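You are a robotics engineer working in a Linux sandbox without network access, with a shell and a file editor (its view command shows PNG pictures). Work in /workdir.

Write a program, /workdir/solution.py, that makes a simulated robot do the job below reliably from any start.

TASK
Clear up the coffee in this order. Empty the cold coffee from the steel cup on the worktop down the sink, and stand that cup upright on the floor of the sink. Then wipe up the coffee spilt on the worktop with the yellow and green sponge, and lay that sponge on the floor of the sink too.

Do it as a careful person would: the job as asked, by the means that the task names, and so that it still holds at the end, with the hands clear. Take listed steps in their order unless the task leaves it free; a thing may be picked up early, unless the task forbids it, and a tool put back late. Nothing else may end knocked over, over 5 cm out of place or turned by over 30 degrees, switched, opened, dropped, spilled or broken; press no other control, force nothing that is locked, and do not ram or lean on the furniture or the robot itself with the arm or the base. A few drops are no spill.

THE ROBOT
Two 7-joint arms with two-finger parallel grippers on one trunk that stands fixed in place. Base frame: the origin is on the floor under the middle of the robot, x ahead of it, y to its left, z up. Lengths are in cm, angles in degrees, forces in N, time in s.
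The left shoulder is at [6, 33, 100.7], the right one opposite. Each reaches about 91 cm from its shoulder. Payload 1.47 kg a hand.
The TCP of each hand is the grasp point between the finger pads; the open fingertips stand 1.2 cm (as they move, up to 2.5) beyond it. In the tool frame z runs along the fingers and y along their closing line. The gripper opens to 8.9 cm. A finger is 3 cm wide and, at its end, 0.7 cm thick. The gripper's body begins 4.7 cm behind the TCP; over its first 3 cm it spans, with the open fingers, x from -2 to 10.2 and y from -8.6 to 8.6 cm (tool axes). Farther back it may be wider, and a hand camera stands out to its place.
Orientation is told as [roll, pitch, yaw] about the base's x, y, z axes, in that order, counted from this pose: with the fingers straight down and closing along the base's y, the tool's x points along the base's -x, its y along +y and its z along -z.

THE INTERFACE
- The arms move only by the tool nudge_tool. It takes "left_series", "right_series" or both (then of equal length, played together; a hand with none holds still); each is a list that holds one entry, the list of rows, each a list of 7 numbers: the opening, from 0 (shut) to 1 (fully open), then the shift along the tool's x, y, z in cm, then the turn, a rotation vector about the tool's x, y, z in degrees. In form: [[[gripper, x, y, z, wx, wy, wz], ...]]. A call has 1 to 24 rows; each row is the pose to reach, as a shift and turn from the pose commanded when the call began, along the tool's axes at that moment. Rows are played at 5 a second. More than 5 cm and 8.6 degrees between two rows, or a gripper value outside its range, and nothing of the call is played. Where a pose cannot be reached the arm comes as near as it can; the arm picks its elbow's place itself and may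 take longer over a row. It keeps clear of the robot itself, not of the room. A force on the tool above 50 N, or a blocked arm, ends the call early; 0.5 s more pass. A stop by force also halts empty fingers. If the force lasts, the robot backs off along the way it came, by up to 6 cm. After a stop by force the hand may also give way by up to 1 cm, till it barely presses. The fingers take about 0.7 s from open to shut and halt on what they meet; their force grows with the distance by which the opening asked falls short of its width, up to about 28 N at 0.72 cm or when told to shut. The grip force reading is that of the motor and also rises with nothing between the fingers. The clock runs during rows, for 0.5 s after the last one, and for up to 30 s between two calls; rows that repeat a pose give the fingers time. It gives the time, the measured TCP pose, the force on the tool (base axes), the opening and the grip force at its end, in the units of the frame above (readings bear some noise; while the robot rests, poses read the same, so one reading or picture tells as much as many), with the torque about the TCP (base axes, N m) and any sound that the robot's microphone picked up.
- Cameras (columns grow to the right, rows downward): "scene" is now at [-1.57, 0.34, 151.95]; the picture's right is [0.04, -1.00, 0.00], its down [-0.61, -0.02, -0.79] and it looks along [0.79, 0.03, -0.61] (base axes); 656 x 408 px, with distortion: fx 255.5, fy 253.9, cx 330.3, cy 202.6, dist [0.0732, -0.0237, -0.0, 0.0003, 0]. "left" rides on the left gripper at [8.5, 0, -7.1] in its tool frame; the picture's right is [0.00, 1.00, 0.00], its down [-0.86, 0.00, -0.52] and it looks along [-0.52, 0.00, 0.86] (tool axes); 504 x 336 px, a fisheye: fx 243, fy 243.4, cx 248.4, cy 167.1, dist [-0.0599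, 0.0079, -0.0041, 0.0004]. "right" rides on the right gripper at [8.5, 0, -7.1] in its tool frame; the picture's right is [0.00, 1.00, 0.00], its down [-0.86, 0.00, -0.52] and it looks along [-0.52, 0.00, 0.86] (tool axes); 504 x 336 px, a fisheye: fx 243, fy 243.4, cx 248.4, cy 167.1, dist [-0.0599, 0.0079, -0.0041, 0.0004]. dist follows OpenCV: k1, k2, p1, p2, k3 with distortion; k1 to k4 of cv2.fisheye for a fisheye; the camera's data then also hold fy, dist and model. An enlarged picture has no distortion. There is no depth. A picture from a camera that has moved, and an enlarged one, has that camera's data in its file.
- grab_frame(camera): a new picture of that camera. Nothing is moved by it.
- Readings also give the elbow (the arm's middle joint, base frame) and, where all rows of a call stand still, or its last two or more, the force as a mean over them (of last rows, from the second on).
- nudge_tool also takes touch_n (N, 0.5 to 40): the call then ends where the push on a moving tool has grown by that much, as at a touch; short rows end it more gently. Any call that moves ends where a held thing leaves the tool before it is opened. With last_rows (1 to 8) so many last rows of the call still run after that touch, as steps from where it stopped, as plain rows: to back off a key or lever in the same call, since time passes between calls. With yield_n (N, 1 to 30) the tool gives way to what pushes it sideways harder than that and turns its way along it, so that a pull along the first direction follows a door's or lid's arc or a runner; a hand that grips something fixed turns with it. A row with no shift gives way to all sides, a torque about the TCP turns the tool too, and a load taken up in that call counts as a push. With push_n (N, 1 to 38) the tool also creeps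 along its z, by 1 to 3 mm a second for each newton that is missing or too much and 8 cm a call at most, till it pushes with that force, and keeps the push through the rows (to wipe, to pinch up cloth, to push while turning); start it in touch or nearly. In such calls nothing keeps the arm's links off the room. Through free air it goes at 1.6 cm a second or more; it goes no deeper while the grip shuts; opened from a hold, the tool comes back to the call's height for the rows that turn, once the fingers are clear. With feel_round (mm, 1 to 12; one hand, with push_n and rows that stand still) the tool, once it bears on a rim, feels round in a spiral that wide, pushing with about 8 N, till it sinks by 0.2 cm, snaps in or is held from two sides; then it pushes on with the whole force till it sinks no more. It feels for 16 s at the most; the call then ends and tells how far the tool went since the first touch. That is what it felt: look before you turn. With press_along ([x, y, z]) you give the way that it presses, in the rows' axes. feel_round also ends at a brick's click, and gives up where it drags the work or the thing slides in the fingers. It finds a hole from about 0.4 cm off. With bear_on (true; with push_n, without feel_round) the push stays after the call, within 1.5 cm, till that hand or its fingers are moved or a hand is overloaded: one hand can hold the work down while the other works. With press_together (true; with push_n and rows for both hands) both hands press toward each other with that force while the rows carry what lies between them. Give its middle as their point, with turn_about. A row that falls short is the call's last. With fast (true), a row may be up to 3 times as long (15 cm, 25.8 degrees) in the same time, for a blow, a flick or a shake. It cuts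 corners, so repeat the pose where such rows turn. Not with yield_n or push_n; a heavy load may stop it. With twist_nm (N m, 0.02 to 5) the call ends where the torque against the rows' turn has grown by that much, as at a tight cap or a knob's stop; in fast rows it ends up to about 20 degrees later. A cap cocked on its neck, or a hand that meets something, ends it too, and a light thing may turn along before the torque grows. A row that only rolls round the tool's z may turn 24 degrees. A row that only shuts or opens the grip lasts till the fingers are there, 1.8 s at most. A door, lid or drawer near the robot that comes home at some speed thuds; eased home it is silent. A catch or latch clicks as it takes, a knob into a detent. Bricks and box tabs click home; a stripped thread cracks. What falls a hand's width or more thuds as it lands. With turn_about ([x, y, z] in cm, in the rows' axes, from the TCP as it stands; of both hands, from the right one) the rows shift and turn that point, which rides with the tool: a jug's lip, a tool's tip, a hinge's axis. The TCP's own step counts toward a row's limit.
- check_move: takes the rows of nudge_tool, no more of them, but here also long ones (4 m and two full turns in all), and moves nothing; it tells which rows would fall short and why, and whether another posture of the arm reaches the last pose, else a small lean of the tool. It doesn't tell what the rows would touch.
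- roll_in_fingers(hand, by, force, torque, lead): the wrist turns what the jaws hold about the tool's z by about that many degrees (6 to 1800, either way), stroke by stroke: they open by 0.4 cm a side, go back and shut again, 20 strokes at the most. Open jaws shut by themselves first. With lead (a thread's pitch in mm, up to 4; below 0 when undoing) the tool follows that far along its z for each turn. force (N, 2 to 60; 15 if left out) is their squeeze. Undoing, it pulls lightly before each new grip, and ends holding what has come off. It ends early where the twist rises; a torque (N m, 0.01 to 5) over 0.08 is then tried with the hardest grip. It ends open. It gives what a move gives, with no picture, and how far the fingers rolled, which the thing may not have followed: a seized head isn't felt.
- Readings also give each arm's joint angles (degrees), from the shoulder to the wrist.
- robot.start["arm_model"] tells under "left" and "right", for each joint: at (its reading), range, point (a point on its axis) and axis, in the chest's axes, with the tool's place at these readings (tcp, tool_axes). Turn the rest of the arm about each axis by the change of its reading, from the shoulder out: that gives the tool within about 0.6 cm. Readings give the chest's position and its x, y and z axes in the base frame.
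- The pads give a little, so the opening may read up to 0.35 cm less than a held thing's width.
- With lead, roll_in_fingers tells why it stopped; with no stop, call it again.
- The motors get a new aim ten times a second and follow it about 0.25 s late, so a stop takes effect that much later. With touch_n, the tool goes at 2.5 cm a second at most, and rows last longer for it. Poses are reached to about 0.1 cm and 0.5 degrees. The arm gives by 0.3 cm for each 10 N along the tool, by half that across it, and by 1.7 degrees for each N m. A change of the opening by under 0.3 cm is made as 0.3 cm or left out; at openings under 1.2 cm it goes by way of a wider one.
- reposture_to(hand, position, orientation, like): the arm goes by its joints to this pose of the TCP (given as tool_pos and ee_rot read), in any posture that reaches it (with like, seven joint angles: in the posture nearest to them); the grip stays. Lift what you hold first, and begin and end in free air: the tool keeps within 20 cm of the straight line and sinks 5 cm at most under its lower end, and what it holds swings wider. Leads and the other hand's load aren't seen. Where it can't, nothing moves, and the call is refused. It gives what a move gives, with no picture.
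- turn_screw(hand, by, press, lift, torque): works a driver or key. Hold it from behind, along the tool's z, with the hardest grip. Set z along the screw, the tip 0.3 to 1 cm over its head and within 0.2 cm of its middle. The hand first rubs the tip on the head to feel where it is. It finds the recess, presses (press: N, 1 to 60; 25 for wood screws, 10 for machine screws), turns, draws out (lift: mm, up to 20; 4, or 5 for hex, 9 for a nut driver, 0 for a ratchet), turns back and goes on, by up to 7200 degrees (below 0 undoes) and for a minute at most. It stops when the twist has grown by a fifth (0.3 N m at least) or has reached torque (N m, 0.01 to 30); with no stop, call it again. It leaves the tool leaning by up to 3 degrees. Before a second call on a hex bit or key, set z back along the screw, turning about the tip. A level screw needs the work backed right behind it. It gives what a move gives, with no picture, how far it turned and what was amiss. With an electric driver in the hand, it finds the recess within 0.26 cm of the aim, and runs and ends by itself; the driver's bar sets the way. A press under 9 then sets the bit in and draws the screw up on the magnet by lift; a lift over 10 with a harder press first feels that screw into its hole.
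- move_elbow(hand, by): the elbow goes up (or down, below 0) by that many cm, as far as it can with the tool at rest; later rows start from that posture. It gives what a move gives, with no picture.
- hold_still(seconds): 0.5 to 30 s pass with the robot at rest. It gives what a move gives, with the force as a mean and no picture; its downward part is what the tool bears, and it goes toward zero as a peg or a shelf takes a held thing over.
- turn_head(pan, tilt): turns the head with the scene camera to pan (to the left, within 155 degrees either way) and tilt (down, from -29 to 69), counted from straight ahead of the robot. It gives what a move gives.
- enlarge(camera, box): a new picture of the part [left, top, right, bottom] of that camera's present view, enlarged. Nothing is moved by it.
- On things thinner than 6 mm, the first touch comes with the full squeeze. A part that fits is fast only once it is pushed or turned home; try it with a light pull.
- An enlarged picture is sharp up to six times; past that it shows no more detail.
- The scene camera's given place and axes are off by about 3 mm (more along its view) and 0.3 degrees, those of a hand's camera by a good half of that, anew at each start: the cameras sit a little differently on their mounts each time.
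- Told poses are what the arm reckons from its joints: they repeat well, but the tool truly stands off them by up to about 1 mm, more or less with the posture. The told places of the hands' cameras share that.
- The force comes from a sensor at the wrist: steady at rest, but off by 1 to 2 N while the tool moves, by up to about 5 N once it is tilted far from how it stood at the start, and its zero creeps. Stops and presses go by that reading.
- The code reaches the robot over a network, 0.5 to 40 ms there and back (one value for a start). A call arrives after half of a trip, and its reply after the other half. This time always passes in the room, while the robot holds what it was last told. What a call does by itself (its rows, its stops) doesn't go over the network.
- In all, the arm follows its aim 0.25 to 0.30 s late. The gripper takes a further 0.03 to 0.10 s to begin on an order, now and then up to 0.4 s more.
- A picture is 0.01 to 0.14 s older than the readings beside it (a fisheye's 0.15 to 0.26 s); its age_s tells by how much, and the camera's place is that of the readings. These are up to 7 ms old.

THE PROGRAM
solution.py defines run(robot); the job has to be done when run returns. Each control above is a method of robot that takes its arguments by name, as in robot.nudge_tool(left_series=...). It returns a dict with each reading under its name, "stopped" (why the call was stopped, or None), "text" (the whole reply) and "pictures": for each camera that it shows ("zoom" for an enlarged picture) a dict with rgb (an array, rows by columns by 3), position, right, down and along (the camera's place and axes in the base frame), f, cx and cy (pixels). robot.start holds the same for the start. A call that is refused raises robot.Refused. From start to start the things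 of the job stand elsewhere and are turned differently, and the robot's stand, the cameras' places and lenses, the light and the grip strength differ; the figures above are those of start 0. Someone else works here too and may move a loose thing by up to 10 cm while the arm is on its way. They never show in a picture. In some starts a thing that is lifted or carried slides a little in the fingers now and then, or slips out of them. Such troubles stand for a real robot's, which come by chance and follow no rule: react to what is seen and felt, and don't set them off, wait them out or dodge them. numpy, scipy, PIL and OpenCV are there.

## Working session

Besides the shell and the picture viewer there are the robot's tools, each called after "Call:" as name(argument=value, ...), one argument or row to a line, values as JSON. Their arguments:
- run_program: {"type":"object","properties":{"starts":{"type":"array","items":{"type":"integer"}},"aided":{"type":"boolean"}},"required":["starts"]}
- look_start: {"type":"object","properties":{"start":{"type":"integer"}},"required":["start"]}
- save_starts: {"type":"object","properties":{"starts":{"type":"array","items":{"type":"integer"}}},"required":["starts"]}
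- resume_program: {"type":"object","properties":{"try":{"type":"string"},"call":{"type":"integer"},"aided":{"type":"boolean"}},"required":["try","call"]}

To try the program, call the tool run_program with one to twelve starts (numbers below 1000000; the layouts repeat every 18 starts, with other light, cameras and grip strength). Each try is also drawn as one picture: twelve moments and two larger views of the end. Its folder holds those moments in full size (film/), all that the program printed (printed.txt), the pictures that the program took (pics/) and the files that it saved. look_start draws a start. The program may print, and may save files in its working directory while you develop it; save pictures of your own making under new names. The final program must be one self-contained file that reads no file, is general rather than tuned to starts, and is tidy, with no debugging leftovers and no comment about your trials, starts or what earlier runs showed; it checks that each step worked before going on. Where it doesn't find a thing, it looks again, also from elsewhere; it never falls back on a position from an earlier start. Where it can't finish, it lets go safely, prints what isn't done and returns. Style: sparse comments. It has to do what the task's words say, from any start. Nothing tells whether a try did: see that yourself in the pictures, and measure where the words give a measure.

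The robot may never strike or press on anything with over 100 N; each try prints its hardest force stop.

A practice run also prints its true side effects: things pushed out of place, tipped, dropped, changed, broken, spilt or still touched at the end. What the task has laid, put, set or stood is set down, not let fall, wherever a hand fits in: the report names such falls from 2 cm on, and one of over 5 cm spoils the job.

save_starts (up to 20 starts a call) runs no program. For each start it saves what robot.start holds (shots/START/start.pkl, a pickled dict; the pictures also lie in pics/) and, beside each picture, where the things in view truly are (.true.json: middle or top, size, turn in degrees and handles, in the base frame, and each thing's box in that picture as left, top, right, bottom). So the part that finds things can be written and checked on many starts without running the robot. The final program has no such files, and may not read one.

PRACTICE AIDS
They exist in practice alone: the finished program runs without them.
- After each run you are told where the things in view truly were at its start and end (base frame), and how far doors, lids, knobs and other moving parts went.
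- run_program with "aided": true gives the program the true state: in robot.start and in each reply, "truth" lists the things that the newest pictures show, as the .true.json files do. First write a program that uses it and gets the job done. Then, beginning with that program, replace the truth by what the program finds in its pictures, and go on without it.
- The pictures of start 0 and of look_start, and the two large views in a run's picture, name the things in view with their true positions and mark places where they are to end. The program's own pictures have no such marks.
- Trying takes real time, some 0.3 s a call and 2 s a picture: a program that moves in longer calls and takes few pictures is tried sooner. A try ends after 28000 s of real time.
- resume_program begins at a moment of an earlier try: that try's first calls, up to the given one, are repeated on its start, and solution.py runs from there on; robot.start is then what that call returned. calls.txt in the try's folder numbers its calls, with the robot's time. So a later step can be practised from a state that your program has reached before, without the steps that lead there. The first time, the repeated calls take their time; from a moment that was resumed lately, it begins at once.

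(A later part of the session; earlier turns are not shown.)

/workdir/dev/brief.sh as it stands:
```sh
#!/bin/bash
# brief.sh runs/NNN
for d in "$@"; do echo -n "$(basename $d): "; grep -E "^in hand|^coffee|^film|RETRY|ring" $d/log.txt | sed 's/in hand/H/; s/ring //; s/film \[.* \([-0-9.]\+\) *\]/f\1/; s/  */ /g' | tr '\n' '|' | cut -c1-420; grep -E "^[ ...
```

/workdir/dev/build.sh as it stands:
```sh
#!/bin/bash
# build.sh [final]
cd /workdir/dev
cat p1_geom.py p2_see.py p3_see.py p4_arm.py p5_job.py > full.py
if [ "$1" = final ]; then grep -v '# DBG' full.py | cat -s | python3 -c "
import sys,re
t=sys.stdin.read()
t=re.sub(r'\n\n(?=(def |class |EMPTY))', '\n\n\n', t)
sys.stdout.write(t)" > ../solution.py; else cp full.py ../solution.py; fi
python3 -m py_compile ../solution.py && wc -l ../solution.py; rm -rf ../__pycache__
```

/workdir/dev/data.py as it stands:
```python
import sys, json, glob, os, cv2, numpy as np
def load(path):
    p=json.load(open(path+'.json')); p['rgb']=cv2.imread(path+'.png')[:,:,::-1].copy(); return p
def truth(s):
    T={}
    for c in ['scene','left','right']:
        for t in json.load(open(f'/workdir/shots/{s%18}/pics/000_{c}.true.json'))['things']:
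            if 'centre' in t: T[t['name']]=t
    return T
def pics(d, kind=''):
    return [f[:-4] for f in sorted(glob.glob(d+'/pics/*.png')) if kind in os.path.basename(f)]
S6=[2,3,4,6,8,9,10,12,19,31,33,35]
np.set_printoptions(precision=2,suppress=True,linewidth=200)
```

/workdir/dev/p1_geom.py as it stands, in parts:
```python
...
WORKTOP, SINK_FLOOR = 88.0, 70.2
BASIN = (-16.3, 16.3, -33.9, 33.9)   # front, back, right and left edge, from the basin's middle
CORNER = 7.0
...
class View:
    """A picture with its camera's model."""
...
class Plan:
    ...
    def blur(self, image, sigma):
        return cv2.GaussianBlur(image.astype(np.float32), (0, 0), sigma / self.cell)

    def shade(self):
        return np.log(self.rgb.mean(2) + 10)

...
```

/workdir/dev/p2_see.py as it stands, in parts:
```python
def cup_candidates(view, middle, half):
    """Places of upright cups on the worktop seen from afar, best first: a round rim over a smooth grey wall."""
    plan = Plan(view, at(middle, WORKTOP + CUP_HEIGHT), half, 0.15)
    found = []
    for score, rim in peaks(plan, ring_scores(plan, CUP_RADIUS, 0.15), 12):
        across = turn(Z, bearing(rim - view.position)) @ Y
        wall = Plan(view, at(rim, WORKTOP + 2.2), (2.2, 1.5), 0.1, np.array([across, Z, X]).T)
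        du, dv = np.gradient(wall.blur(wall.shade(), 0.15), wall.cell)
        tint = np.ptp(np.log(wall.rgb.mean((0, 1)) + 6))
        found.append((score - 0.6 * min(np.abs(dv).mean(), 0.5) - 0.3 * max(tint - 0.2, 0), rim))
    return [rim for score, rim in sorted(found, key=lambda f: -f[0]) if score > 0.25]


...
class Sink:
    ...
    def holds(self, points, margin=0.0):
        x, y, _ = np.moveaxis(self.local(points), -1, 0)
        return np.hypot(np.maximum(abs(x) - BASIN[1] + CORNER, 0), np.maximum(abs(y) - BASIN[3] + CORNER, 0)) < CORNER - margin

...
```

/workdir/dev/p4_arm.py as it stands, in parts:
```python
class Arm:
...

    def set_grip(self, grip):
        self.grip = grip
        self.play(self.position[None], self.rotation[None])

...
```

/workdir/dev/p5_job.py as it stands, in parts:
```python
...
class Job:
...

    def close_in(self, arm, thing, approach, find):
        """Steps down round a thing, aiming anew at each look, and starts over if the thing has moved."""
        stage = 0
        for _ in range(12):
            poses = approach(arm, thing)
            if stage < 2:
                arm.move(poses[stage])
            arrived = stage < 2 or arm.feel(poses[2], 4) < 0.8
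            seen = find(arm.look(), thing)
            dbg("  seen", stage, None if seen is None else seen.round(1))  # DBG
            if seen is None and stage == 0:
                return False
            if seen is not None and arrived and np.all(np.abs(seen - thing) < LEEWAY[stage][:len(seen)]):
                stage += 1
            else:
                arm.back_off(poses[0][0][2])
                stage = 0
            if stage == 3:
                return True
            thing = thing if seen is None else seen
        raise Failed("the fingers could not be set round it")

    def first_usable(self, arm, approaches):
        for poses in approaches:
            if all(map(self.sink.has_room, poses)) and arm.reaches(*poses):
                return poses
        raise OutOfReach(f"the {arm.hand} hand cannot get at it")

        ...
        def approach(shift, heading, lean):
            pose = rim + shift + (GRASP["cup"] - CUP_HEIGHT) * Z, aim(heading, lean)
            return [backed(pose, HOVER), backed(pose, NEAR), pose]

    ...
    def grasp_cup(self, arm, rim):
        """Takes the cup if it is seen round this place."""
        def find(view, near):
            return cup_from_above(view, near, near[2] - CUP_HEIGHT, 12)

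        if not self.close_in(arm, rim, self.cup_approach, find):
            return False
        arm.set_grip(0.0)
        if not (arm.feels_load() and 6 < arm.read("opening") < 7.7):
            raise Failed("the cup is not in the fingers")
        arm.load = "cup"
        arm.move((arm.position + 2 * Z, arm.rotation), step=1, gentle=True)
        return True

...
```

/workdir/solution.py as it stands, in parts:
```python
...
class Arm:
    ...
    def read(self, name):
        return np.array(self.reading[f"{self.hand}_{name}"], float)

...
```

Call:
run_program(
  starts=[0,56,112,113,114,115,116,117,118,119,120,121],
)

```text
start 0: the program ran to its end; ended at 177 s after 78 calls; force stops 0; side effects: none; picture: runs/015_start0/film.png
truly, at the start (base frame, cm): steel cup middle [63.5, -22.1, 91.8], turned 107.0 degrees; kitchen sink middle [66.5, 28.5, 78.5], turned -90.0 degrees; kitchen sink top [62.0, 28.5, 70.2], turned -90.0 degrees; sponge middle [57.0, -51.6, 89.6]; green rag middle [51.0, -15.1, 88.1], its own corners [[44.5, -9.1, 88.1], [47.8, -23.4, 88.1], [57.5, -21.1, 88.1], [54.1, -6.9, 88.1]], 100% lying open; tap spout middle [77.3, 16.8, 113.6], turned to 0.0 degrees (shut -35.0, open 70.0)
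truly, at the end (base frame, cm): steel cup middle [62.1, 30.8, 74.0], turned 75.0 degrees; kitchen sink middle [66.5, 28.5, 78.5], turned -90.0 degrees; kitchen sink top [62.0, 28.5, 70.2], turned -90.0 degrees; sponge middle [60.1, 6.1, 71.8]; pink rimmed food box middle [59.0, 69.3, 96.9], turned -90.0 degrees; mint dish cloth middle [60.2, 70.8, 97.9], its own corners [[52.9, 74.2, 101.5], [54.0, 66.0, 93.2], [64.4, 66.7, 101.7], [66.0, 73.8, 101.0]], 71% lying open; steel rice bowl middle [56.5, 80.5, 95.4], turned -90.0 degrees
truly, parts that move: tap spout turns from -35 (shut) to 70 (open) degrees: 0 at the start, 0 to 0 on the way, 0 at the end; tap lever turns from 0 (shut) to 55 (open) degrees: 0 at the start, 0 to 0 on the way, 0 at the end; top kitchen drawer slides from 0 (shut) to 400 (open) mm: 0 at the start, 0 to 0 on the way, 0 at the end; dish soap pump slides from 0 (shut) to 12 (open) mm: -0 at the start, -0 to -0 on the way, -0 at the end; right sink cupboard door turns from 0 (shut) to 100 (open) degrees: 0 at the start, 0 to 0 on the way, 0 at the end; left sink cupboard door turns from 0 (shut) to 100 (open) degrees: 0 at the start, 0 to 0 on the way, 0 at the end
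All done.

start 56: the program ran to its end; ended at 209 s after 94 calls; force stops 0; side effects: none; picture: runs/015_start56/film.png
truly, at the start (base frame, cm): steel cup middle [87.1, -11.9, 91.8], turned 139.0 degrees; kitchen sink middle [66.5, 23.5, 78.5], turned -90.0 degrees; kitchen sink top [62.0, 23.5, 70.2], turned -90.0 degrees; sponge middle [64.7, -50.6, 89.6]; green rag middle [51.0, -20.1, 88.1], its own corners [[44.5, -14.1, 88.1], [47.8, -28.4, 88.1], [57.5, -26.1, 88.1], [54.1, -11.9, 88.1]], 100% lying open; tap spout middle [77.3, 11.8, 113.6], turned to 0.0 degrees (shut -35.0, open 70.0)
truly, at the end (base frame, cm): steel cup middle [61.9, 26.6, 74.0], turned 93.0 degrees; kitchen sink middle [66.5, 23.5, 78.5], turned -90.0 degrees; kitchen sink top [62.0, 23.5, 70.2], turned -90.0 degrees; sponge middle [59.6, 2.2, 71.8]; pink rimmed food box middle [59.0, 64.3, 96.9], turned -90.0 degrees; mint dish cloth middle [60.2, 65.8, 97.9], its own corners [[52.9, 69.2, 101.5], [54.0, 61.0, 93.2], [64.4, 61.7, 101.7], [66.0, 68.8, 101.0]], 71% lying open; steel rice bowl middle [56.5, 75.5, 95.4], turned -90.0 degrees; drinking flask cap middle [69.5, 72.8, 109.4], turned -90.0 degrees; steel cup middle [55.0, 86.5, 96.5], turned -90.0 degrees
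truly, parts that move: tap spout turns from -35 (shut) to 70 (open) degrees: 0 at the start, 0 to 0 on the way, 0 at the end; tap lever turns from 0 (shut) to 55 (open) degrees: 0 at the start, 0 to 0 on the way, 0 at the end; top kitchen drawer slides from 0 (shut) to 400 (open) mm: 0 at the start, 0 to 0 on the way, 0 at the end; dish soap pump slides from 0 (shut) to 12 (open) mm: -0 at the start, -0 to -0 on the way, -0 at the end; right sink cupboard door turns from 0 (shut) to 100 (open) degrees: 0 at the start, 0 to 0 on the way, 0 at the end; left sink cupboard door turns from 0 (shut) to 100 (open) degrees: 0 at the start, 0 to 0 on the way, 0 at the end
All done.

start 112: the program ran to its end; ended at 175 s after 77 calls; force stops 0; side effects: none; picture: runs/015_start112/film.png
truly, at the start (base frame, cm): steel cup middle [63.8, -8.2, 91.8], turned 136.0 degrees; kitchen sink middle [66.5, 33.5, 78.5], turned -90.0 degrees; kitchen sink top [62.0, 33.5, 70.2], turned -90.0 degrees; sponge middle [67.4, -50.6, 89.6]; green rag middle [51.0, -10.1, 88.1], its own corners [[44.5, -4.1, 88.1], [47.8, -18.4, 88.1], [57.5, -16.1, 88.1], [54.1, -1.9, 88.1]], 100% lying open; tap spout middle [77.3, 21.8, 113.6], turned to 0.0 degrees (shut -35.0, open 70.0)
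truly, at the end (base frame, cm): steel cup middle [61.2, 36.9, 74.0], turned 90.0 degrees; kitchen sink middle [66.5, 33.5, 78.5], turned -90.0 degrees; kitchen sink top [62.0, 33.5, 70.2], turned -90.0 degrees; sponge middle [61.0, 12.9, 71.8]; pink rimmed food box middle [59.0, 74.3, 96.9], turned -90.0 degrees; mint dish cloth middle [60.2, 75.8, 97.9], its own corners [[52.9, 79.2, 101.5], [54.0, 71.0, 93.2], [64.4, 71.7, 101.7], [66.0, 78.8, 101.0]], 71% lying open
truly, parts that move: tap spout turns from -35 (shut) to 70 (open) degrees: 0 at the start, 0 to 0 on the way, 0 at the end; tap lever turns from 0 (shut) to 55 (open) degrees: 0 at the start, 0 to 0 on the way, 0 at the end; top kitchen drawer slides from 0 (shut) to 400 (open) mm: 0 at the start, 0 to 0 on the way, 0 at the end; dish soap pump slides from 0 (shut) to 12 (open) mm: -0 at the start, -0 to -0 on the way, -0 at the end; right sink cupboard door turns from 0 (shut) to 100 (open) degrees: 0 at the start, 0 to 0 on the way, 0 at the end; left sink cupboard door turns from 0 (shut) to 100 (open) degrees: 0 at the start, 0 to 0 on the way, 0 at the end
All done.

start 113: the program ran to its end; ended at 290 s after 145 calls; force stops 0; side effects: none; picture: runs/015_start113/film.png
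truly, at the start (base frame, cm): steel cup middle [67.8, -26.7, 91.8], turned 179.0 degrees; kitchen sink middle [66.5, 28.5, 78.5], turned -90.0 degrees; kitchen sink top [62.0, 28.5, 70.2], turned -90.0 degrees; sponge middle [71.3, -43.9, 89.6]; green rag middle [51.0, -15.1, 88.1], its own corners [[44.5, -9.1, 88.1], [47.8, -23.4, 88.1], [57.5, -21.0, 88.1], [54.1, -6.9, 88.1]], 100% lying open
truly, at the end (base frame, cm): steel cup middle [61.8, 31.5, 74.0], turned 163.0 degrees; kitchen sink middle [66.5, 28.5, 78.5], turned -90.0 degrees; kitchen sink top [62.0, 28.5, 70.2], turned -90.0 degrees; sponge middle [59.1, 6.9, 71.8]; pink rimmed food box middle [59.0, 69.3, 96.9], turned -90.0 degrees; mint dish cloth middle [60.2, 70.8, 97.9], its own corners [[52.9, 74.2, 101.5], [54.0, 66.0, 93.2], [64.4, 66.7, 101.7], [66.0, 73.9, 101.0]], 71% lying open; steel rice bowl middle [56.5, 80.5, 95.4], turned -90.0 degrees
truly, parts that move: tap lever turns from 0 (shut) to 55 (open) degrees: 0 at the start, 0 to 0 on the way, 0 at the end; top kitchen drawer slides from 0 (shut) to 400 (open) mm: 0 at the start, 0 to 0 on the way, 0 at the end; tap spout turns from -35 (shut) to 70 (open) degrees: 0 at the start, 0 to 0 on the way, 0 at the end; dish soap pump slides from 0 (shut) to 12 (open) mm: -0 at the start, -0 to -0 on the way, -0 at the end; right sink cupboard door turns from 0 (shut) to 100 (open) degrees: 0 at the start, 0 to 0 on the way, 0 at the end; left sink cupboard door turns from 0 (shut) to 100 (open) degrees: 0 at the start, 0 to 0 on the way, 0 at the end
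Trying again: the cup touched something on the way.
Trying again: coffee stays in the cup.
All done.

start 114: the program ran to its end; ended at 172 s after 78 calls; force stops 0; side effects: none; picture: runs/015_start114/film.png
truly, at the start (base frame, cm): steel cup middle [64.8, -8.5, 91.8], turned 0.0 degrees; kitchen sink middle [66.5, 28.5, 78.5], turned -90.0 degrees; kitchen sink top [62.0, 28.5, 70.2], turned -90.0 degrees; sponge middle [68.1, -37.1, 89.6]; green rag middle [51.0, -15.1, 88.1], its own corners [[44.5, -9.1, 88.1], [47.8, -23.4, 88.1], [57.5, -21.1, 88.1], [54.1, -6.9, 88.1]], 100% lying open; tap spout middle [77.3, 16.8, 113.6], turned to 0.0 degrees (shut -35.0, open 70.0)
truly, at the end (base frame, cm): steel cup middle [62.0, 32.1, 74.0], turned -45.0 degrees; kitchen sink middle [66.5, 28.5, 78.5], turned -90.0 degrees; kitchen sink top [62.0, 28.5, 70.2], turned -90.0 degrees; sponge middle [60.5, 7.4, 71.8]; pink rimmed food box middle [59.0, 69.3, 96.9], turned -90.0 degrees; mint dish cloth middle [60.2, 70.8, 97.9], its own corners [[52.9, 74.2, 101.5], [54.0, 66.0, 93.2], [64.4, 66.7, 101.7], [66.0, 73.8, 101.0]], 71% lying open; steel rice bowl middle [56.5, 80.5, 95.4], turned -90.0 degrees
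truly, parts that move: tap spout turns from -35 (shut) to 70 (open) degrees: 0 at the start, 0 to 0 on the way, 0 at the end; tap lever turns from 0 (shut) to 55 (open) degrees: 0 at the start, 0 to 0 on the way, 0 at the end; dish soap pump slides from 0 (shut) to 12 (open) mm: -0 at the start, -0 to -0 on the way, -0 at the end; right sink cupboard door turns from 0 (shut) to 100 (open) degrees: 0 at the start, 0 to 0 on the way, 0 at the end; left sink cupboard door turns from 0 (shut) to 100 (open) degrees: 0 at the start, 0 to 0 on the way, 0 at the end; top kitchen drawer slides from 0 (shut) to 400 (open) mm: 0 at the start, 0 to 0 on the way, 0 at the end
All done.

start 115: the program ran to its end; ended at 202 s after 95 calls; force stops 0; side effects: none; picture: runs/015_start115/film.png
truly, at the start (base frame, cm): steel cup middle [69.0, -26.8, 91.8], turned -155.0 degrees; kitchen sink middle [66.5, 23.5, 78.5], turned -90.0 degrees; kitchen sink top [62.0, 23.5, 70.2], turned -90.0 degrees; sponge middle [63.1, -52.3, 89.6]; green rag middle [51.0, -20.1, 88.1], its own corners [[44.5, -14.1, 88.1], [47.8, -28.4, 88.1], [57.5, -26.1, 88.1], [54.1, -11.9, 88.1]], 100% lying open; tap spout middle [77.3, 11.8, 113.6], turned to 0.0 degrees (shut -35.0, open 70.0)
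truly, at the end (base frame, cm): steel cup middle [61.0, 26.8, 74.0], turned 171.0 degrees; kitchen sink middle [66.5, 23.5, 78.5], turned -90.0 degrees; kitchen sink top [62.0, 23.5, 70.2], turned -90.0 degrees; sponge middle [59.2, 2.1, 71.8]; pink rimmed food box middle [59.0, 64.3, 96.9], turned -90.0 degrees; mint dish cloth middle [60.2, 65.8, 97.9], its own corners [[52.9, 69.2, 101.5], [54.0, 61.0, 93.2], [64.4, 61.7, 101.7], [66.0, 68.8, 101.0]], 71% lying open; steel rice bowl middle [56.5, 75.5, 95.4], turned -90.0 degrees; steel cup middle [55.0, 86.5, 96.5], turned -90.0 degrees
truly, parts that move: tap spout turns from -35 (shut) to 70 (open) degrees: 0 at the start, 0 to 0 on the way, 0 at the end; tap lever turns from 0 (shut) to 55 (open) degrees: 0 at the start, 0 to 0 on the way, 0 at the end; top kitchen drawer slides from 0 (shut) to 400 (open) mm: 0 at the start, 0 to 0 on the way, 0 at the end; dish soap pump slides from 0 (shut) to 12 (open) mm: -0 at the start, -0 to -0 on the way, -0 at the end; right sink cupboard door turns from 0 (shut) to 100 (open) degrees: 0 at the start, 0 to 0 on the way, 0 at the end; left sink cupboard door turns from 0 (shut) to 100 (open) degrees: 0 at the start, 0 to 0 on the way, 0 at the end
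All done.

start 116: the program ran to its end; ended at 205 s after 94 calls; force stops 0; side effects: none; picture: runs/015_start116/film.png
truly, at the start (base frame, cm): steel cup middle [68.6, -33.3, 91.8], turned 26.0 degrees; kitchen sink middle [66.5, 23.5, 78.5], turned -90.0 degrees; sponge middle [57.8, -57.3, 89.6]; green rag middle [51.0, -20.1, 88.1], its own corners [[44.5, -14.1, 88.1], [47.8, -28.4, 88.1], [57.5, -26.1, 88.1], [54.1, -11.9, 88.1]], 100% lying open
truly, at the end (base frame, cm): steel cup middle [61.8, 26.5, 74.0], turned -2.0 degrees; kitchen sink middle [66.5, 23.5, 78.5], turned -90.0 degrees; kitchen sink top [62.0, 23.5, 70.2], turned -90.0 degrees; sponge middle [60.2, 1.6, 71.8]; pink rimmed food box middle [59.0, 64.3, 96.9], turned -90.0 degrees; mint dish cloth middle [60.2, 65.8, 97.9], its own corners [[52.9, 69.2, 101.5], [54.0, 61.0, 93.2], [64.4, 61.7, 101.7], [66.0, 68.8, 101.0]], 71% lying open; steel rice bowl middle [56.5, 75.5, 95.4], turned -90.0 degrees; steel cup middle [55.0, 86.5, 96.5], turned -90.0 degrees
truly, parts that move: tap lever turns from 0 (shut) to 55 (open) degrees: 0 at the start, 0 to 0 on the way, 0 at the end; top kitchen drawer slides from 0 (shut) to 400 (open) mm: 0 at the start, 0 to 0 on the way, 0 at the end; tap spout turns from -35 (shut) to 70 (open) degrees: 0 at the start, 0 to 0 on the way, 0 at the end; dish soap pump slides from 0 (shut) to 12 (open) mm: -0 at the start, -0 to -0 on the way, -0 at the end; right sink cupboard door turns from 0 (shut) to 100 (open) degrees: 0 at the start, 0 to 0 on the way, 0 at the end; left sink cupboard door turns from 0 (shut) to 100 (open) degrees: 0 at the start, 0 to 0 on the way, 0 at the end
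All done.

start 117: the program ran to its end; ended at 171 s after 77 calls; force stops 0; side effects: none; picture: runs/015_start117/film.png
truly, at the start (base frame, cm): steel cup middle [65.6, -14.7, 91.8], turned 12.0 degrees; kitchen sink middle [66.5, 23.5, 78.5], turned -90.0 degrees; kitchen sink top [62.0, 23.5, 70.2], turned -90.0 degrees; sponge middle [65.5, -52.1, 89.6]; tap spout middle [77.3, 11.8, 113.6], turned to 0.0 degrees (shut -35.0, open 70.0); green rag middle [51.0, -20.1, 88.1], its own corners [[44.5, -14.1, 88.1], [47.8, -28.4, 88.1], [57.5, -26.1, 88.1], [54.1, -11.9, 88.1]], 100% lying open
truly, at the end (base frame, cm): steel cup middle [61.7, 26.5, 74.0], turned -28.0 degrees; kitchen sink middle [66.5, 23.5, 78.5], turned -90.0 degrees; kitchen sink top [62.0, 23.5, 70.2], turned -90.0 degrees; sponge middle [59.8, 1.6, 71.8]; pink rimmed food box middle [59.0, 64.3, 96.9], turned -90.0 degrees; mint dish cloth middle [60.2, 65.8, 97.9], its own corners [[52.9, 69.2, 101.5], [54.0, 61.0, 93.2], [64.4, 61.7, 101.7], [66.0, 68.8, 101.0]], 71% lying open; steel rice bowl middle [56.5, 75.5, 95.4], turned -90.0 degrees; drinking flask cap middle [69.5, 72.8, 109.4], turned -90.0 degrees; steel cup middle [55.0, 86.5, 96.5], turned -90.0 degrees
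truly, parts that move: tap spout turns from -35 (shut) to 70 (open) degrees: 0 at the start, 0 to 0 on the way, 0 at the end; tap lever turns from 0 (shut) to 55 (open) degrees: 0 at the start, 0 to 0 on the way, 0 at the end; dish soap pump slides from 0 (shut) to 12 (open) mm: -0 at the start, -0 to -0 on the way, -0 at the end; right sink cupboard door turns from 0 (shut) to 100 (open) degrees: 0 at the start, 0 to 0 on the way, 0 at the end; left sink cupboard door turns from 0 (shut) to 100 (open) degrees: 0 at the start, 0 to 0 on the way, 0 at the end; top kitchen drawer slides from 0 (shut) to 400 (open) mm: 0 at the start, 0 to 0 on the way, 0 at the end
All done.

start 118: the program ran to its end; ended at 199 s after 95 calls; force stops 0; side effects: none; picture: runs/015_start118/film.png
truly, at the start (base frame, cm): steel cup middle [64.7, -21.6, 91.8], turned 79.0 degrees; kitchen sink middle [61.5, 28.5, 78.5], turned -90.0 degrees; kitchen sink top [57.0, 28.5, 70.2], turned -90.0 degrees; sponge middle [46.4, -44.7, 89.6]; green rag middle [46.0, -15.1, 88.1], its own corners [[39.5, -9.1, 88.1], [42.8, -23.4, 88.1], [52.5, -21.1, 88.1], [49.1, -6.9, 88.1]], 100% lying open; tap spout middle [72.3, 16.8, 113.6], turned to 0.0 degrees (shut -35.0, open 70.0)
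truly, at the end (base frame, cm): steel cup middle [55.8, 31.2, 74.0], turned 36.0 degrees; kitchen sink middle [61.5, 28.5, 78.5], turned -90.0 degrees; kitchen sink top [57.0, 28.5, 70.2], turned -90.0 degrees; sponge middle [54.0, 6.8, 71.8]; pink rimmed food box middle [54.0, 69.3, 96.9], turned -90.0 degrees; mint dish cloth middle [55.2, 70.8, 97.9], its own corners [[47.9, 74.2, 101.5], [49.0, 66.0, 93.2], [59.4, 66.7, 101.7], [61.0, 73.8, 101.0]], 71% lying open; steel rice bowl middle [51.5, 80.5, 95.4], turned -90.0 degrees; long spoon middle [69.6, 68.0, 103.6], turned -90.0 degrees; empty drinking flask middle [64.5, 77.6, 101.6], turned -90.0 degrees; long spoon middle [71.0, 68.0, 103.6], turned -90.0 degrees
truly, parts that move: tap spout turns from -35 (shut) to 70 (open) degrees: 0 at the start, 0 to 0 on the way, 0 at the end; tap lever turns from 0 (shut) to 55 (open) degrees: 0 at the start, 0 to 0 on the way, 0 at the end; top kitchen drawer slides from 0 (shut) to 400 (open) mm: 0 at the start, 0 to 0 on the way, 0 at the end; dish soap pump slides from 0 (shut) to 12 (open) mm: -0 at the start, -0 to -0 on the way, -0 at the end; right sink cupboard door turns from 0 (shut) to 100 (open) degrees: 0 at the start, 0 to 0 on the way, 0 at the end; left sink cupboard door turns from 0 (shut) to 100 (open) degrees: 0 at the start, 0 to 0 on the way, 0 at the end
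Trying again: the cup touched something on the way.
All done.

start 119: the program ran to its end; ended at 181 s after 78 calls; force stops 0; side effects: none; picture: runs/015_start119/film.png
truly, at the start (base frame, cm): steel cup middle [65.7, -17.8, 91.8], turned 147.0 degrees; kitchen sink middle [66.5, 28.5, 78.5], turned -90.0 degrees; kitchen sink top [62.0, 28.5, 70.2], turned -90.0 degrees; sponge middle [61.3, -50.8, 89.6]; tap spout middle [77.3, 16.8, 113.6], turned to 0.0 degrees (shut -35.0, open 70.0); green rag middle [51.0, -15.1, 88.1], its own corners [[44.5, -9.1, 88.1], [47.8, -23.4, 88.1], [57.5, -21.1, 88.1], [54.1, -6.9, 88.1]], 100% lying open
truly, at the end (base frame, cm): steel cup middle [62.1, 31.6, 74.0], turned 114.0 degrees; kitchen sink middle [66.5, 28.5, 78.5], turned -90.0 degrees; kitchen sink top [62.0, 28.5, 70.2], turned -90.0 degrees; sponge middle [60.2, 6.6, 71.8]; pink rimmed food box middle [59.0, 69.3, 96.9], turned -90.0 degrees; mint dish cloth middle [60.2, 70.8, 97.9], its own corners [[52.9, 74.2, 101.5], [54.0, 66.0, 93.2], [64.4, 66.7, 101.7], [66.0, 73.8, 101.0]], 71% lying open; steel rice bowl middle [56.5, 80.5, 95.4], turned -90.0 degrees
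truly, parts that move: tap spout turns from -35 (shut) to 70 (open) degrees: 0 at the start, 0 to 0 on the way, 0 at the end; tap lever turns from 0 (shut) to 55 (open) degrees: 0 at the start, 0 to 0 on the way, 0 at the end; top kitchen drawer slides from 0 (shut) to 400 (open) mm: 0 at the start, 0 to 0 on the way, 0 at the end; dish soap pump slides from 0 (shut) to 12 (open) mm: -0 at the start, -0 to -0 on the way, -0 at the end; right sink cupboard door turns from 0 (shut) to 100 (open) degrees: 0 at the start, 0 to 0 on the way, 0 at the end; left sink cupboard door turns from 0 (shut) to 100 (open) degrees: 0 at the start, 0 to 0 on the way, 0 at the end
All done.

start 120: the program ran to its end; ended at 241 s after 122 calls; force stops 0; side effects: none; picture: runs/015_start120/film.png
truly, at the start (base frame, cm): steel cup middle [72.5, -25.9, 91.8], turned 117.0 degrees; kitchen sink middle [71.5, 23.5, 78.5], turned -90.0 degrees; kitchen sink top [67.0, 23.5, 70.2], turned -90.0 degrees; sponge middle [76.7, -48.3, 89.6]; green rag middle [56.0, -20.1, 88.1], its own corners [[49.5, -14.1, 88.1], [52.8, -28.4, 88.1], [62.5, -26.1, 88.1], [59.1, -11.9, 88.1]], 100% lying open
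truly, at the end (base frame, cm): steel cup middle [66.5, 26.6, 74.0], turned 77.0 degrees; kitchen sink middle [71.5, 23.5, 78.5], turned -90.0 degrees; kitchen sink top [67.0, 23.5, 70.2], turned -90.0 degrees; sponge middle [64.8, 2.2, 71.8]; pink rimmed food box middle [64.0, 64.3, 96.9], turned -90.0 degrees; mint dish cloth middle [65.2, 65.8, 97.9], its own corners [[57.9, 69.2, 101.5], [59.0, 61.0, 93.2], [69.4, 61.7, 101.7], [71.0, 68.8, 101.0]], 71% lying open; steel rice bowl middle [61.5, 75.5, 95.4], turned -90.0 degrees
truly, parts that move: tap lever turns from 0 (shut) to 55 (open) degrees: 0 at the start, 0 to 0 on the way, 0 at the end; tap spout turns from -35 (shut) to 70 (open) degrees: 0 at the start, 0 to 0 on the way, 0 at the end; top kitchen drawer slides from 0 (shut) to 400 (open) mm: 0 at the start, 0 to 0 on the way, 0 at the end; dish soap pump slides from 0 (shut) to 12 (open) mm: -0 at the start, -0 to -0 on the way, -0 at the end; right sink cupboard door turns from 0 (shut) to 100 (open) degrees: 0 at the start, 0 to 0 on the way, 0 at the end; left sink cupboard door turns from 0 (shut) to 100 (open) degrees: 0 at the start, 0 to 0 on the way, 0 at the end
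Trying again: the cup slipped out of the fingers.
All done.

start 121: the program ran to its end; ended at 171 s after 77 calls; force stops 0; side effects: none; picture: runs/015_start121/film.png
truly, at the start (base frame, cm): steel cup middle [68.7, -14.3, 91.8], turned -135.0 degrees; kitchen sink middle [66.5, 28.5, 78.5], turned -90.0 degrees; kitchen sink top [62.0, 28.5, 70.2], turned -90.0 degrees; sponge middle [67.2, -38.1, 89.6]; green rag middle [51.0, -15.1, 88.1], its own corners [[44.5, -9.1, 88.1], [47.8, -23.4, 88.1], [57.5, -21.1, 88.1], [54.1, -6.9, 88.1]], 100% lying open; tap spout middle [77.3, 16.8, 113.6], turned to 0.0 degrees (shut -35.0, open 70.0)
truly, at the end (base frame, cm): steel cup middle [61.5, 31.8, 74.0], turned 178.0 degrees; kitchen sink middle [66.5, 28.5, 78.5], turned -90.0 degrees; kitchen sink top [62.0, 28.5, 70.2], turned -90.0 degrees; sponge middle [59.9, 7.2, 71.8]; pink rimmed food box middle [59.0, 69.3, 96.9], turned -90.0 degrees; mint dish cloth middle [60.2, 70.8, 97.9], its own corners [[52.9, 74.2, 101.5], [54.0, 66.0, 93.2], [64.4, 66.7, 101.7], [66.0, 73.8, 101.0]], 71% lying open; steel rice bowl middle [56.5, 80.5, 95.4], turned -90.0 degrees
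truly, parts that move: tap spout turns from -35 (shut) to 70 (open) degrees: 0 at the start, 0 to 0 on the way, 0 at the end; tap lever turns from 0 (shut) to 55 (open) degrees: 0 at the start, 0 to 0 on the way, 0 at the end; top kitchen drawer slides from 0 (shut) to 400 (open) mm: 0 at the start, 0 to 0 on the way, 0 at the end; dish soap pump slides from 0 (shut) to 12 (open) mm: -0 at the start, -0 to -0 on the way, -0 at the end; right sink cupboard door turns from 0 (shut) to 100 (open) degrees: 0 at the start, 0 to 0 on the way, 0 at the end; left sink cupboard door turns from 0 (shut) to 100 (open) degrees: 0 at the start, 0 to 0 on the way, 0 at the end
All done.
```

```bash
cd /workdir/dev; ./brief.sh ../runs/015_* | cut -c1-330; cd ../runs; for r in 015_start113 015_start118 015_start120; do echo == $r; grep -E -B4 -A1 "RETRY the cup" $r/log.txt | cut -c1-150 | sed -E 's/\[[-0-9 ]+\] F/F/'; done; echo; grep -hE "touch_n': 1.5" 015_*/log.txt | grep STOP | cut -c1-130 | sed -E 's/\[[-0-9 ]+\] F/F/'
```

```text
015_start0:  0.82| 0.81| 0.64|H [-0.4 -0.2 -1.5 17. ] 0.3|H [ 0.1 0.1 -2.1 16. ] 0.34| 0.83|coffee 0.0 [-5.2 2.8 77.7]|f0.051|f0.019|
   grip 7.0/27.5 .. 6.84/23.2
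015_start112:  0.83| 0.83| 0.62|H [ 0.5 -0.2 -2.5 30. ] 0.39|H [ 0.2 0. -2.4 30. ] 0.34| 0.81|coffee 0.0 [-4.8 2.7 77.7]|f0.057|f0.023|
   grip 7.3/26.7 .. 7.3/25.7
015_start113:  0.85| 0.82| 0.74|RETRY the cup touched something on the way| 0.84| 0.83| 0.73| 0.86| 0.84| 0.62|H [-0.1 0. -2.9 10. ] 0.26|H [-0.3 0.1 -2.9 9. ] 0.33| 0.72|coffee 0.0 [-5. 3.1 77.7]|RETRY coffee stays in the cup| 0.83| 0.82| 0.79| 0.49|H [ 0.1 0. -2.4 31. ] 0.37|H [ 0.1 0.1 -2.7 26. ] 0.3| 0.8|coffee 0.0 [-4.9 3.1
   grip 7.35/26.1 .. 6.8/27.3
015_start114:  0.79| 0.79| 0.63|H [ 0.1 0. -2.2 31. ] 0.39|H [ 0.1 0. -2.2 30. ] 0.36| 0.82|coffee 0.0 [-4.9 3. 77.7]|f0.052|f0.02|
   grip 7.25/26.6 .. 7.25/25.6
015_start115:  0.87| 0.82| 0.67| 0.8| 0.83| 0.58|H [-0.1 -0.1 -2.7 29. ] 0.36|H [-0.1 -0.1 -2.6 30. ] 0.31| 0.79|coffee 0.0 [-4.9 3.1 77.7]|f0.069|f0.023|
   grip 7.08/25.9 .. 6.87/25.5
015_start116:  0.84| 0.78| 0.68| 0.78| 0.74| 0.6|H [-0.5 0. -1.4 33. ] 0.4|H [-0.1 0.2 -2.2 30. ] 0.37| 0.84|coffee 0.0 [-5.1 3.2 77.7]|f0.065|f0.021|
   grip 7.15/21.9 .. 7.15/21.2
015_start117:  0.76| 0.78| 0.57|H [-0.1 -0.1 -2. 31. ] 0.39|H [ 0.1 -0.1 -2.1 31. ] 0.35| 0.85|coffee 0.0 [-4.8 3.1 77.7]|f0.066|f0.019|
   grip 7.33/22.8 .. 7.33/22.3
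015_start118:  0.83| 0.82| 0.61|RETRY the cup touched something on the way| 0.82| 0.8| 0.61|H [-0.3 0.2 -2.1 14. ] 0.32|H [-0.2 0.2 -2.1 13. ] 0.33| 0.81|coffee 0.0 [-5.2 2.7 77.7]|f0.069|f0.02|
   grip 7.03/27.6 .. 6.76/27.1
015_start119:  0.78| 0.72| 0.62|H [-0.3 0.2 -1.5 31. ] 0.39|H [-0.4 0.1 -2.2 26. ] 0.3| 0.86|coffee 0.0 [-5.1 3.3 77.7]|f0.047|f0.015|
   grip 7.33/26.1 .. 7.16/21.7
015_start120:  0.86| 0.8| 0.65|RETRY the cup slipped out of the fingers| 0.87| 0.82| 0.69| 0.79| 0.82| 0.59|H [ 0.2 0. -2.8 19. ] 0.35|H [ 0. 0. -2.9 9. ] 0.35| 0.79|coffee 0.0 [-4.9 2.6 77.7]|f0.069|f0.022|
   grip 6.94/26.2 .. 6.66/24.9
015_start121:  0.81| 0.82| 0.65|H [ 0.3 0. -2.7 28. ] 0.37|H [ 0.1 0.1 -2.7 27. ] 0.34| 0.85|coffee 0.0 [-5.2 3. 77.7]|f0.057|f0.02|
   grip 7.33/27.4 .. 7.14/23.6
015_start56:  0.75| 0.77| 0.69| 0.84| 0.83| 0.61|H [ 0.5 0. -2.6 30. ] 0.38|H [ 0.2 0.1 -2.6 29. ] 0.34| 0.8|coffee 0.0 [-5.1 2.9 77.7]|f0.073|f0.02|
   grip 7.36/24.0 .. 7.33/23.5
== 015_start113
22.1 r 9 {'touch_n': 1.5} [ 67.6 -26.   95.5] F [ 0.4 -0.2  0.7] o 7.24 26.7 STOP stopped in row 2 (right hand): the for
23.2 r 16 {'touch_n': 3} [ 67.7 -26.   95.5] F [ 0.3 -0.1  0.3] o 7.24 26.9 STOP stopped in row 3 (right hand): the forc
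24.4 r 16 {'touch_n': 6} [ 67.7 -26.   95.5] F [ 0.5 -0.1  0.5] o 7.24 26.5 STOP stopped in row 4 (right hand): the forc
25.3 r 1  [ 67.7 -26.   95.4] F [0.6 0.1 0.1] o 8.83 0.1  
RETRY the cup touched something on the way
26.6 r 4  [ 64.5 -26.4 104. ] F [ 0.6  0.  -0.1] o 8.83 0.0  
== 015_start118
24.5 l 3 {'touch_n': 1.5} [ 60.8 -22.2  95.5] F [ 1.1 -0.2 -1.3] o 7.03 27.3  
26.7 l 6 {'touch_n': 1.5} [ 60.  -19.1  95.5] F [ 1.2  0.  -0.8] o 7.03 27.2 STOP stopped in row 3 (left hand): the force on th
29.1 l 15 {'touch_n': 3} [ 60.1 -19.1  93.4] F [0.6 0.3 0.4] o 7.03 26.7 STOP stopped in row 9 (left hand): the force on the to
30.1 l 1  [ 60.1 -19.1  93.4] F [1.  0.2 0.3] o 8.88 0.1  
RETRY the cup touched something on the way
31.8 l 5  [ 55.6 -14.9 104. ] F [0.9 0.1 0.5] o 8.88 0.0  
== 015_start120
  seen 2 [ 72.4 -25.7  95.5]
18.2 r 1  [ 72.4 -25.6  93.4] F [0.1 0.4 0. ] o 6.83 26.7  
19.4 r 3  [ 72.4 -25.7  95.4] F [-0.1 -0.5 -1.2] o 6.8 26.7  
20.9 r 7 {'touch_n': 1.5} [ 71.7 -25.   95.4] F [0.2 0.1 0.4] o 6.83 0.6 STOP stopped in row 2 (right hand): the force on the t
RETRY the cup slipped out of the fingers
21.8 r 1  [ 71.7 -25.   95.3] F [ 0.2 -0.1  0.4] o 8.87 0.1  

22.1 r 9 {'touch_n': 1.5} [ 67.6 -26.   95.5] F [ 0.4 -0.2  0.7] o 7.24 26.7 STOP stopped in row 2 (
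26.7 l 6 {'touch_n': 1.5} [ 60.  -19.1  95.5] F [ 1.2  0.  -0.8] o 7.03 27.2 STOP stopped in row 3 (left ha
20.9 r 7 {'touch_n': 1.5} [ 71.7 -25.   95.4] F [0.2 0.1 0.4] o 6.83 0.6 STOP stopped in row 2 (right hand)
```

```bash
cd /workdir; dev/build.sh final; python3 -m pyflakes solution.py 2>&1 | head; python3 -m pycodestyle --max-line-length=120 solution.py 2>&1 | head -30; awk 'length>120{print FILENAME":"NR": "length": "$0}' solution.py; grep -nE "dbg|DBG|open\(|\.log\(\"" solution.py; python3 - <<'EOF'
import ast,re,collections
t=open('/workdir/solution.py').read(); tree=ast.parse(t)
names=collections.Counter(re.findall(r'[A-Za-z_]\w*',t))
defs=[n.name for n in ast.walk(tree) if isinstance(n,(ast.FunctionDef,ast.ClassDef))]+[n.id for n in ast.walk(tree) if isinstance(n,ast.Name) and isinstance(n.ctx,ast.Store)]+[n.attr for n in ast.walk(tree) if isinstance(n,ast.Attribute) and isinstance(n.ctx,ast.Store)]
print('used once:',sorted({d for d in defs if names[d]==1}))
for f in ast.walk(tree):
    if isinstance(f,ast.FunctionDef):
        st={n.id for n in ast.walk(f) if isinstance(n,ast.Name) and isinstance(n.ctx,ast.Store)}|{a.arg for a in f.args.args}
        ld={n.id for n in ast.walk(f) if isinstance(n,ast.Name) and isinstance(n.ctx,ast.Load)}
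        if st-ld-{'_'}: print(f.name,st-ld)
EOF
sed -n 1,40p solution.py; grep -n -B2 -A1 -P '^\s*$' solution.py | grep -A3 -P '^\d+:\s*$' | grep -cP '^\d+:\s*$'
```

```text
901 ../solution.py
python3.13: No module named pyflakes
python3.13: No module named pycodestyle
solution.py:238: 127:         return np.hypot(np.maximum(abs(x) - BASIN[1] + CORNER, 0), np.maximum(abs(y) - BASIN[3] + CORNER, 0)) < CORNER - margin
solution.py:596: 122:         for x, y, heading, lean in ((-6.5, -21.5, 30, 0), (-5.5, -21.5, 40, 8), (-5, -21.5, 42, 15), (-4.8, -23, 42, 15)):
solution.py:744: 125:         swing = [self.sink.pose(-6, -23, WORKTOP + 3, -35 + 145 * t, CUP_LEAN * (1 - t) ** 2) for t in np.linspace(0, 1, 10)]
used once: ['run']
cup_candidates {'du'}
close_in {'_', 'self'}
"""Empty the steel cup down the sink and stand it there, wipe up the spill, lay the sponge in the sink.

Lengths are in cm and angles in degrees, in the base frame unless said otherwise.
"""
import cv2
import numpy as np
from scipy import ndimage
from scipy.spatial.transform import Rotation, Slerp

WORKTOP, SINK_FLOOR = 88.0, 70.2
BASIN = (-16.3, 16.3, -33.9, 33.9)   # front, back, right and left edge, from the basin's middle
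CORNER = 7.0
FLANGE = (-19.6, 24.0, -38.4, 38.4)
CADDY = (6.3, -4.0)                  # its front and right edge; it hangs on the basin's back wall
CUP_RADIUS, CUP_HEIGHT, CUP_FOOT = 3.55, 7.5, 2.6
SPONGE = (9.0, 6.0, 3.2)
GRASP = {"cup": 5.5, "sponge": 3.1}  # height of the TCP over what they rest on
BESIDE_SINK = -42.0
CUP_LEAN, POUR = 30, 82              # lean of the hand that carries the cup, and backward as it pours
HOVER, NEAR = 11.5, 4.8              # heights over a grasp from which the hand looks
LEEWAY = ((2.5, 2.5, 1, 15), (1, 1, 1, 8), (0.8, 0.8, 1, 10))   # misaim borne at each of the three looks

X, Y, Z = np.eye(3)
REST = np.diag([-1.0, 1.0, -1.0])
GRIPPER = np.array([(0, 8.6, -6.5), (0, -8.6, -6.5), (10.7, 0, -7)])   # its outermost points, in the tool's axes


class Failed(Exception):
    pass


class OutOfReach(Failed):
    pass


def turn(axis, angle):
    return Rotation.from_rotvec(np.radians(angle) * np.asarray(axis, float)).as_matrix()


def aim(heading, lean=0.0):
142
```

```bash
cd /workdir/dev; python3 - <<'EOF'
def sub(f,a,b):
    t=open(f).read(); assert t.count(a)==1,(f,a,t.count(a)); open(f,'w').write(t.replace(a,b))
sub('p2_see.py',"""        return np.hypot(np.maximum(abs(x) - BASIN[1] + CORNER, 0), np.maximum(abs(y) - BASIN[3] + CORNER, 0)) < CORNER - margin
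""","""        beyond = np.maximum([abs(x) - BASIN[1] + CORNER, abs(y) - BASIN[3] + CORNER], 0)
        return np.hypot(*beyond) < CORNER - margin
""")
sub('p2_see.py',"""        du, dv = np.gradient(wall.blur(wall.shade(), 0.15), wall.cell)
""","""        banding = np.abs(np.gradient(wall.blur(wall.shade(), 0.15), wall.cell, axis=1)).mean()
""")
sub('p2_see.py',"min(np.abs(dv).mean(), 0.5)","min(banding, 0.5)")
sub('p5_job.py',"""        for x, y, heading, lean in ((-6.5, -21.5, 30, 0), (-5.5, -21.5, 40, 8), (-5, -21.5, 42, 15), (-4.8, -23, 42, 15)):
""","""        choices = (-6.5, -21.5, 30, 0), (-5.5, -21.5, 40, 8), (-5, -21.5, 42, 15), (-4.8, -23, 42, 15)
        for x, y, heading, lean in choices:
""")
sub('p5_job.py',"""CUP_LEAN * (1 - t) ** 2) for t in np.linspace(0, 1, 10)]""","""CUP_LEAN * (1 - t) ** 2)
                 for t in np.linspace(0, 1, 10)]""")
t=open('p5_job.py').read()
a=t.index("    def close_in(self"); b=t.index("    def first_usable")
body=t[a:b]; t=t[:a]+t[b:]
t=t.replace("self.close_in(arm, ","arm.close_in(")
open('p5_job.py','w').write(t)
body=body.replace("close_in(self, arm, thing","close_in(self, thing").replace("approach(arm, thing)","approach(self, thing)").replace("arm.","self.")
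sub('p4_arm.py',"    def set_grip(self, grip):",body+"    def set_grip(self, grip):")
sub('p1_geom.py',"WORKTOP, SINK_FLOOR = 88.0, 70.2\n","WORKTOP, SINK_FLOOR = 88.0, 70.2     # heights\n")
sub('p1_geom.py',"BESIDE_SINK = -42.0\n","BESIDE_SINK = -42.0                  # where a cup stands clear of the flange, from the basin's middle\n")
EOF
./build.sh final; awk 'length>120{print FILENAME":"NR": "length}' ../solution.py
python3 - <<'EOF'
import sys,importlib.util,glob,numpy as np
sys.path.insert(0,'/workdir/dev'); sys.dont_write_bytecode=True
from data import *
def mod(p,n):
    s=importlib.util.spec_from_file_location(n,p); m=importlib.util.module_from_spec(s); s.loader.exec_module(m); return m
N=mod('/workdir/solution.py','n'); O=mod('/workdir/runs/015_start112/solution.py','o')
p=np.random.default_rng(0).uniform(-10,110,(500,3))
print(all((N.Sink((66,28),2).holds(p,m)==O.Sink((66,28),2).holds(p,m)).all() for m in (-4,0,3.6)), N.Sink((66,28),2).holds(np.array([66,28,0.])))
for d in sorted(glob.glob('/workdir/runs/015_*'))[:5]:
    z=pics(d,'zoom')[0]; sk=np.array(truth(int(d.split('start')[-1]))['kitchen sink']['centre'])+(1,-53,0)
    print(np.allclose(N.cup_candidates(N.View(load(z)),sk,(27,25)),O.cup_candidates(O.View(load(z)),sk,(27,25))),end=' ')
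EOF
sed -n '/^class Arm/,/def locate_sink/p' ../solution.py | sed -n '108,240p'
```

```text
904 ../solution.py
True True
True True True True True         for _ in range(2):
            if self.follow(poses, step, degrees, **options):
                break
            poses = poses[np.argmin([np.linalg.norm(p - self.position) for p, _ in poses]):]
        self.check_arrival(poses[-1][0])

    def feel(self, pose, force, step=0.5):
        """Goes toward a pose till it touches something; tells how far short it stopped."""
        self.follow([pose], step, 3.0, touch_n=force)
        return np.linalg.norm(self.position - pose[0])

    def close_in(self, thing, approach, find):
        """Steps down round a thing, aiming anew at each look, and starts over if the thing has moved."""
        stage = 0
        for _ in range(12):
            poses = approach(self, thing)
            if stage < 2:
                self.move(poses[stage])
            arrived = stage < 2 or self.feel(poses[2], 4) < 0.8
            seen = find(self.look(), thing)
            if seen is None and stage == 0:
                return False
            if seen is not None and arrived and np.all(np.abs(seen - thing) < LEEWAY[stage][:len(seen)]):
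                stage += 1
            else:
                self.back_off(poses[0][0][2])
                stage = 0
            if stage == 3:
                return True
            thing = thing if seen is None else seen
        raise Failed("the fingers could not be set round it")

    def set_grip(self, grip):
        self.grip = grip
        self.play(self.position[None], self.rotation[None])

    def set_down(self, ground):
        """Lowers the load till it rests, and lets go."""
        position, rotation = self.pose
        height = ground + GRASP[self.load]
        if position[2] > height + 4:
            self.feel((at(position, height + 3), rotation), 6)
        for force in (3, 6):
            self.feel((at(position, height - 2.5), rotation), force, step=0.3)
            if self.position[2] < height + 1.2:
                break
        self.release()

    def release(self):
        self.load = None
        self.set_grip(1.0)

    def back_off(self, height):
        if self.position[2] < height - 0.5:
            self.move(backed(self.pose, height - self.position[2]), step=2.5)


EMPTY, STAND = "empty the cup down the sink", "stand the cup in the sink"
WIPE, LAY = "wipe up the spill", "lay the sponge in the sink"


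class Job:
    def __init__(self, robot):
        self.robot = robot
        self.left, self.right = Arm(robot, "left"), Arm(robot, "right")
        self.to_do = [EMPTY, STAND, WIPE, LAY]
        self.sink = self.head = self.spills = None
        self.pours = 0

    def do(self):
        self.park(self.right)
        self.park(self.left)
        self.locate_sink()
        self.persist(self.clear_cup)
        self.persist(self.clear_spill)

    def persist(self, step, tries=6):
        for remaining in reversed(range(tries)):
            try:
                return step()
            except Failed as trouble:
                if not remaining:
                    raise
                print(f"Trying again: {trouble}.")
                self.let_go()

    def let_go(self):
        """Sets down whatever is held and takes both hands away."""
        for arm, own_load in ((self.left, "cup"), (self.right, "sponge")):
            if arm.load == own_load and self.sink.holds(arm.position, -4):
                self.put_in_sink(arm)
            elif arm.load:
                arm.set_down(WORKTOP)
            elif arm.grip < 1:
                arm.release()
            self.park(arm)

    def park(self, arm):
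        rest = np.array([29.0, 59 * arm.side, 120]), aim(45 * arm.side, 10)
        if np.linalg.norm(arm.position - rest[0]) < 1:
            return
        if self.sink and self.sink.holds(arm.position):
            arm.back_off(WORKTOP + 7)
            arm.move(self.before_sink(arm.pose))
        elif self.sink:
            arm.back_off(WORKTOP + 16)
            arm.move(self.gate(arm))
        arm.swing(rest)

    def before_sink(self, pose):
        return self.sink.point(-19, self.sink.local(pose[0])[1], WORKTOP + 22), pose[1]

    def gate(self, arm):
        """Over the worktop's front edge: the arm swings no farther out than this, for the tap's sake."""
        if arm is self.left:
            return self.sink.pose(-24, -21, WORKTOP + 25, -30, 35)
        return self.sink.pose(-20, -62, WORKTOP + 25, 10, 22)

    def locate_sink(self):
```

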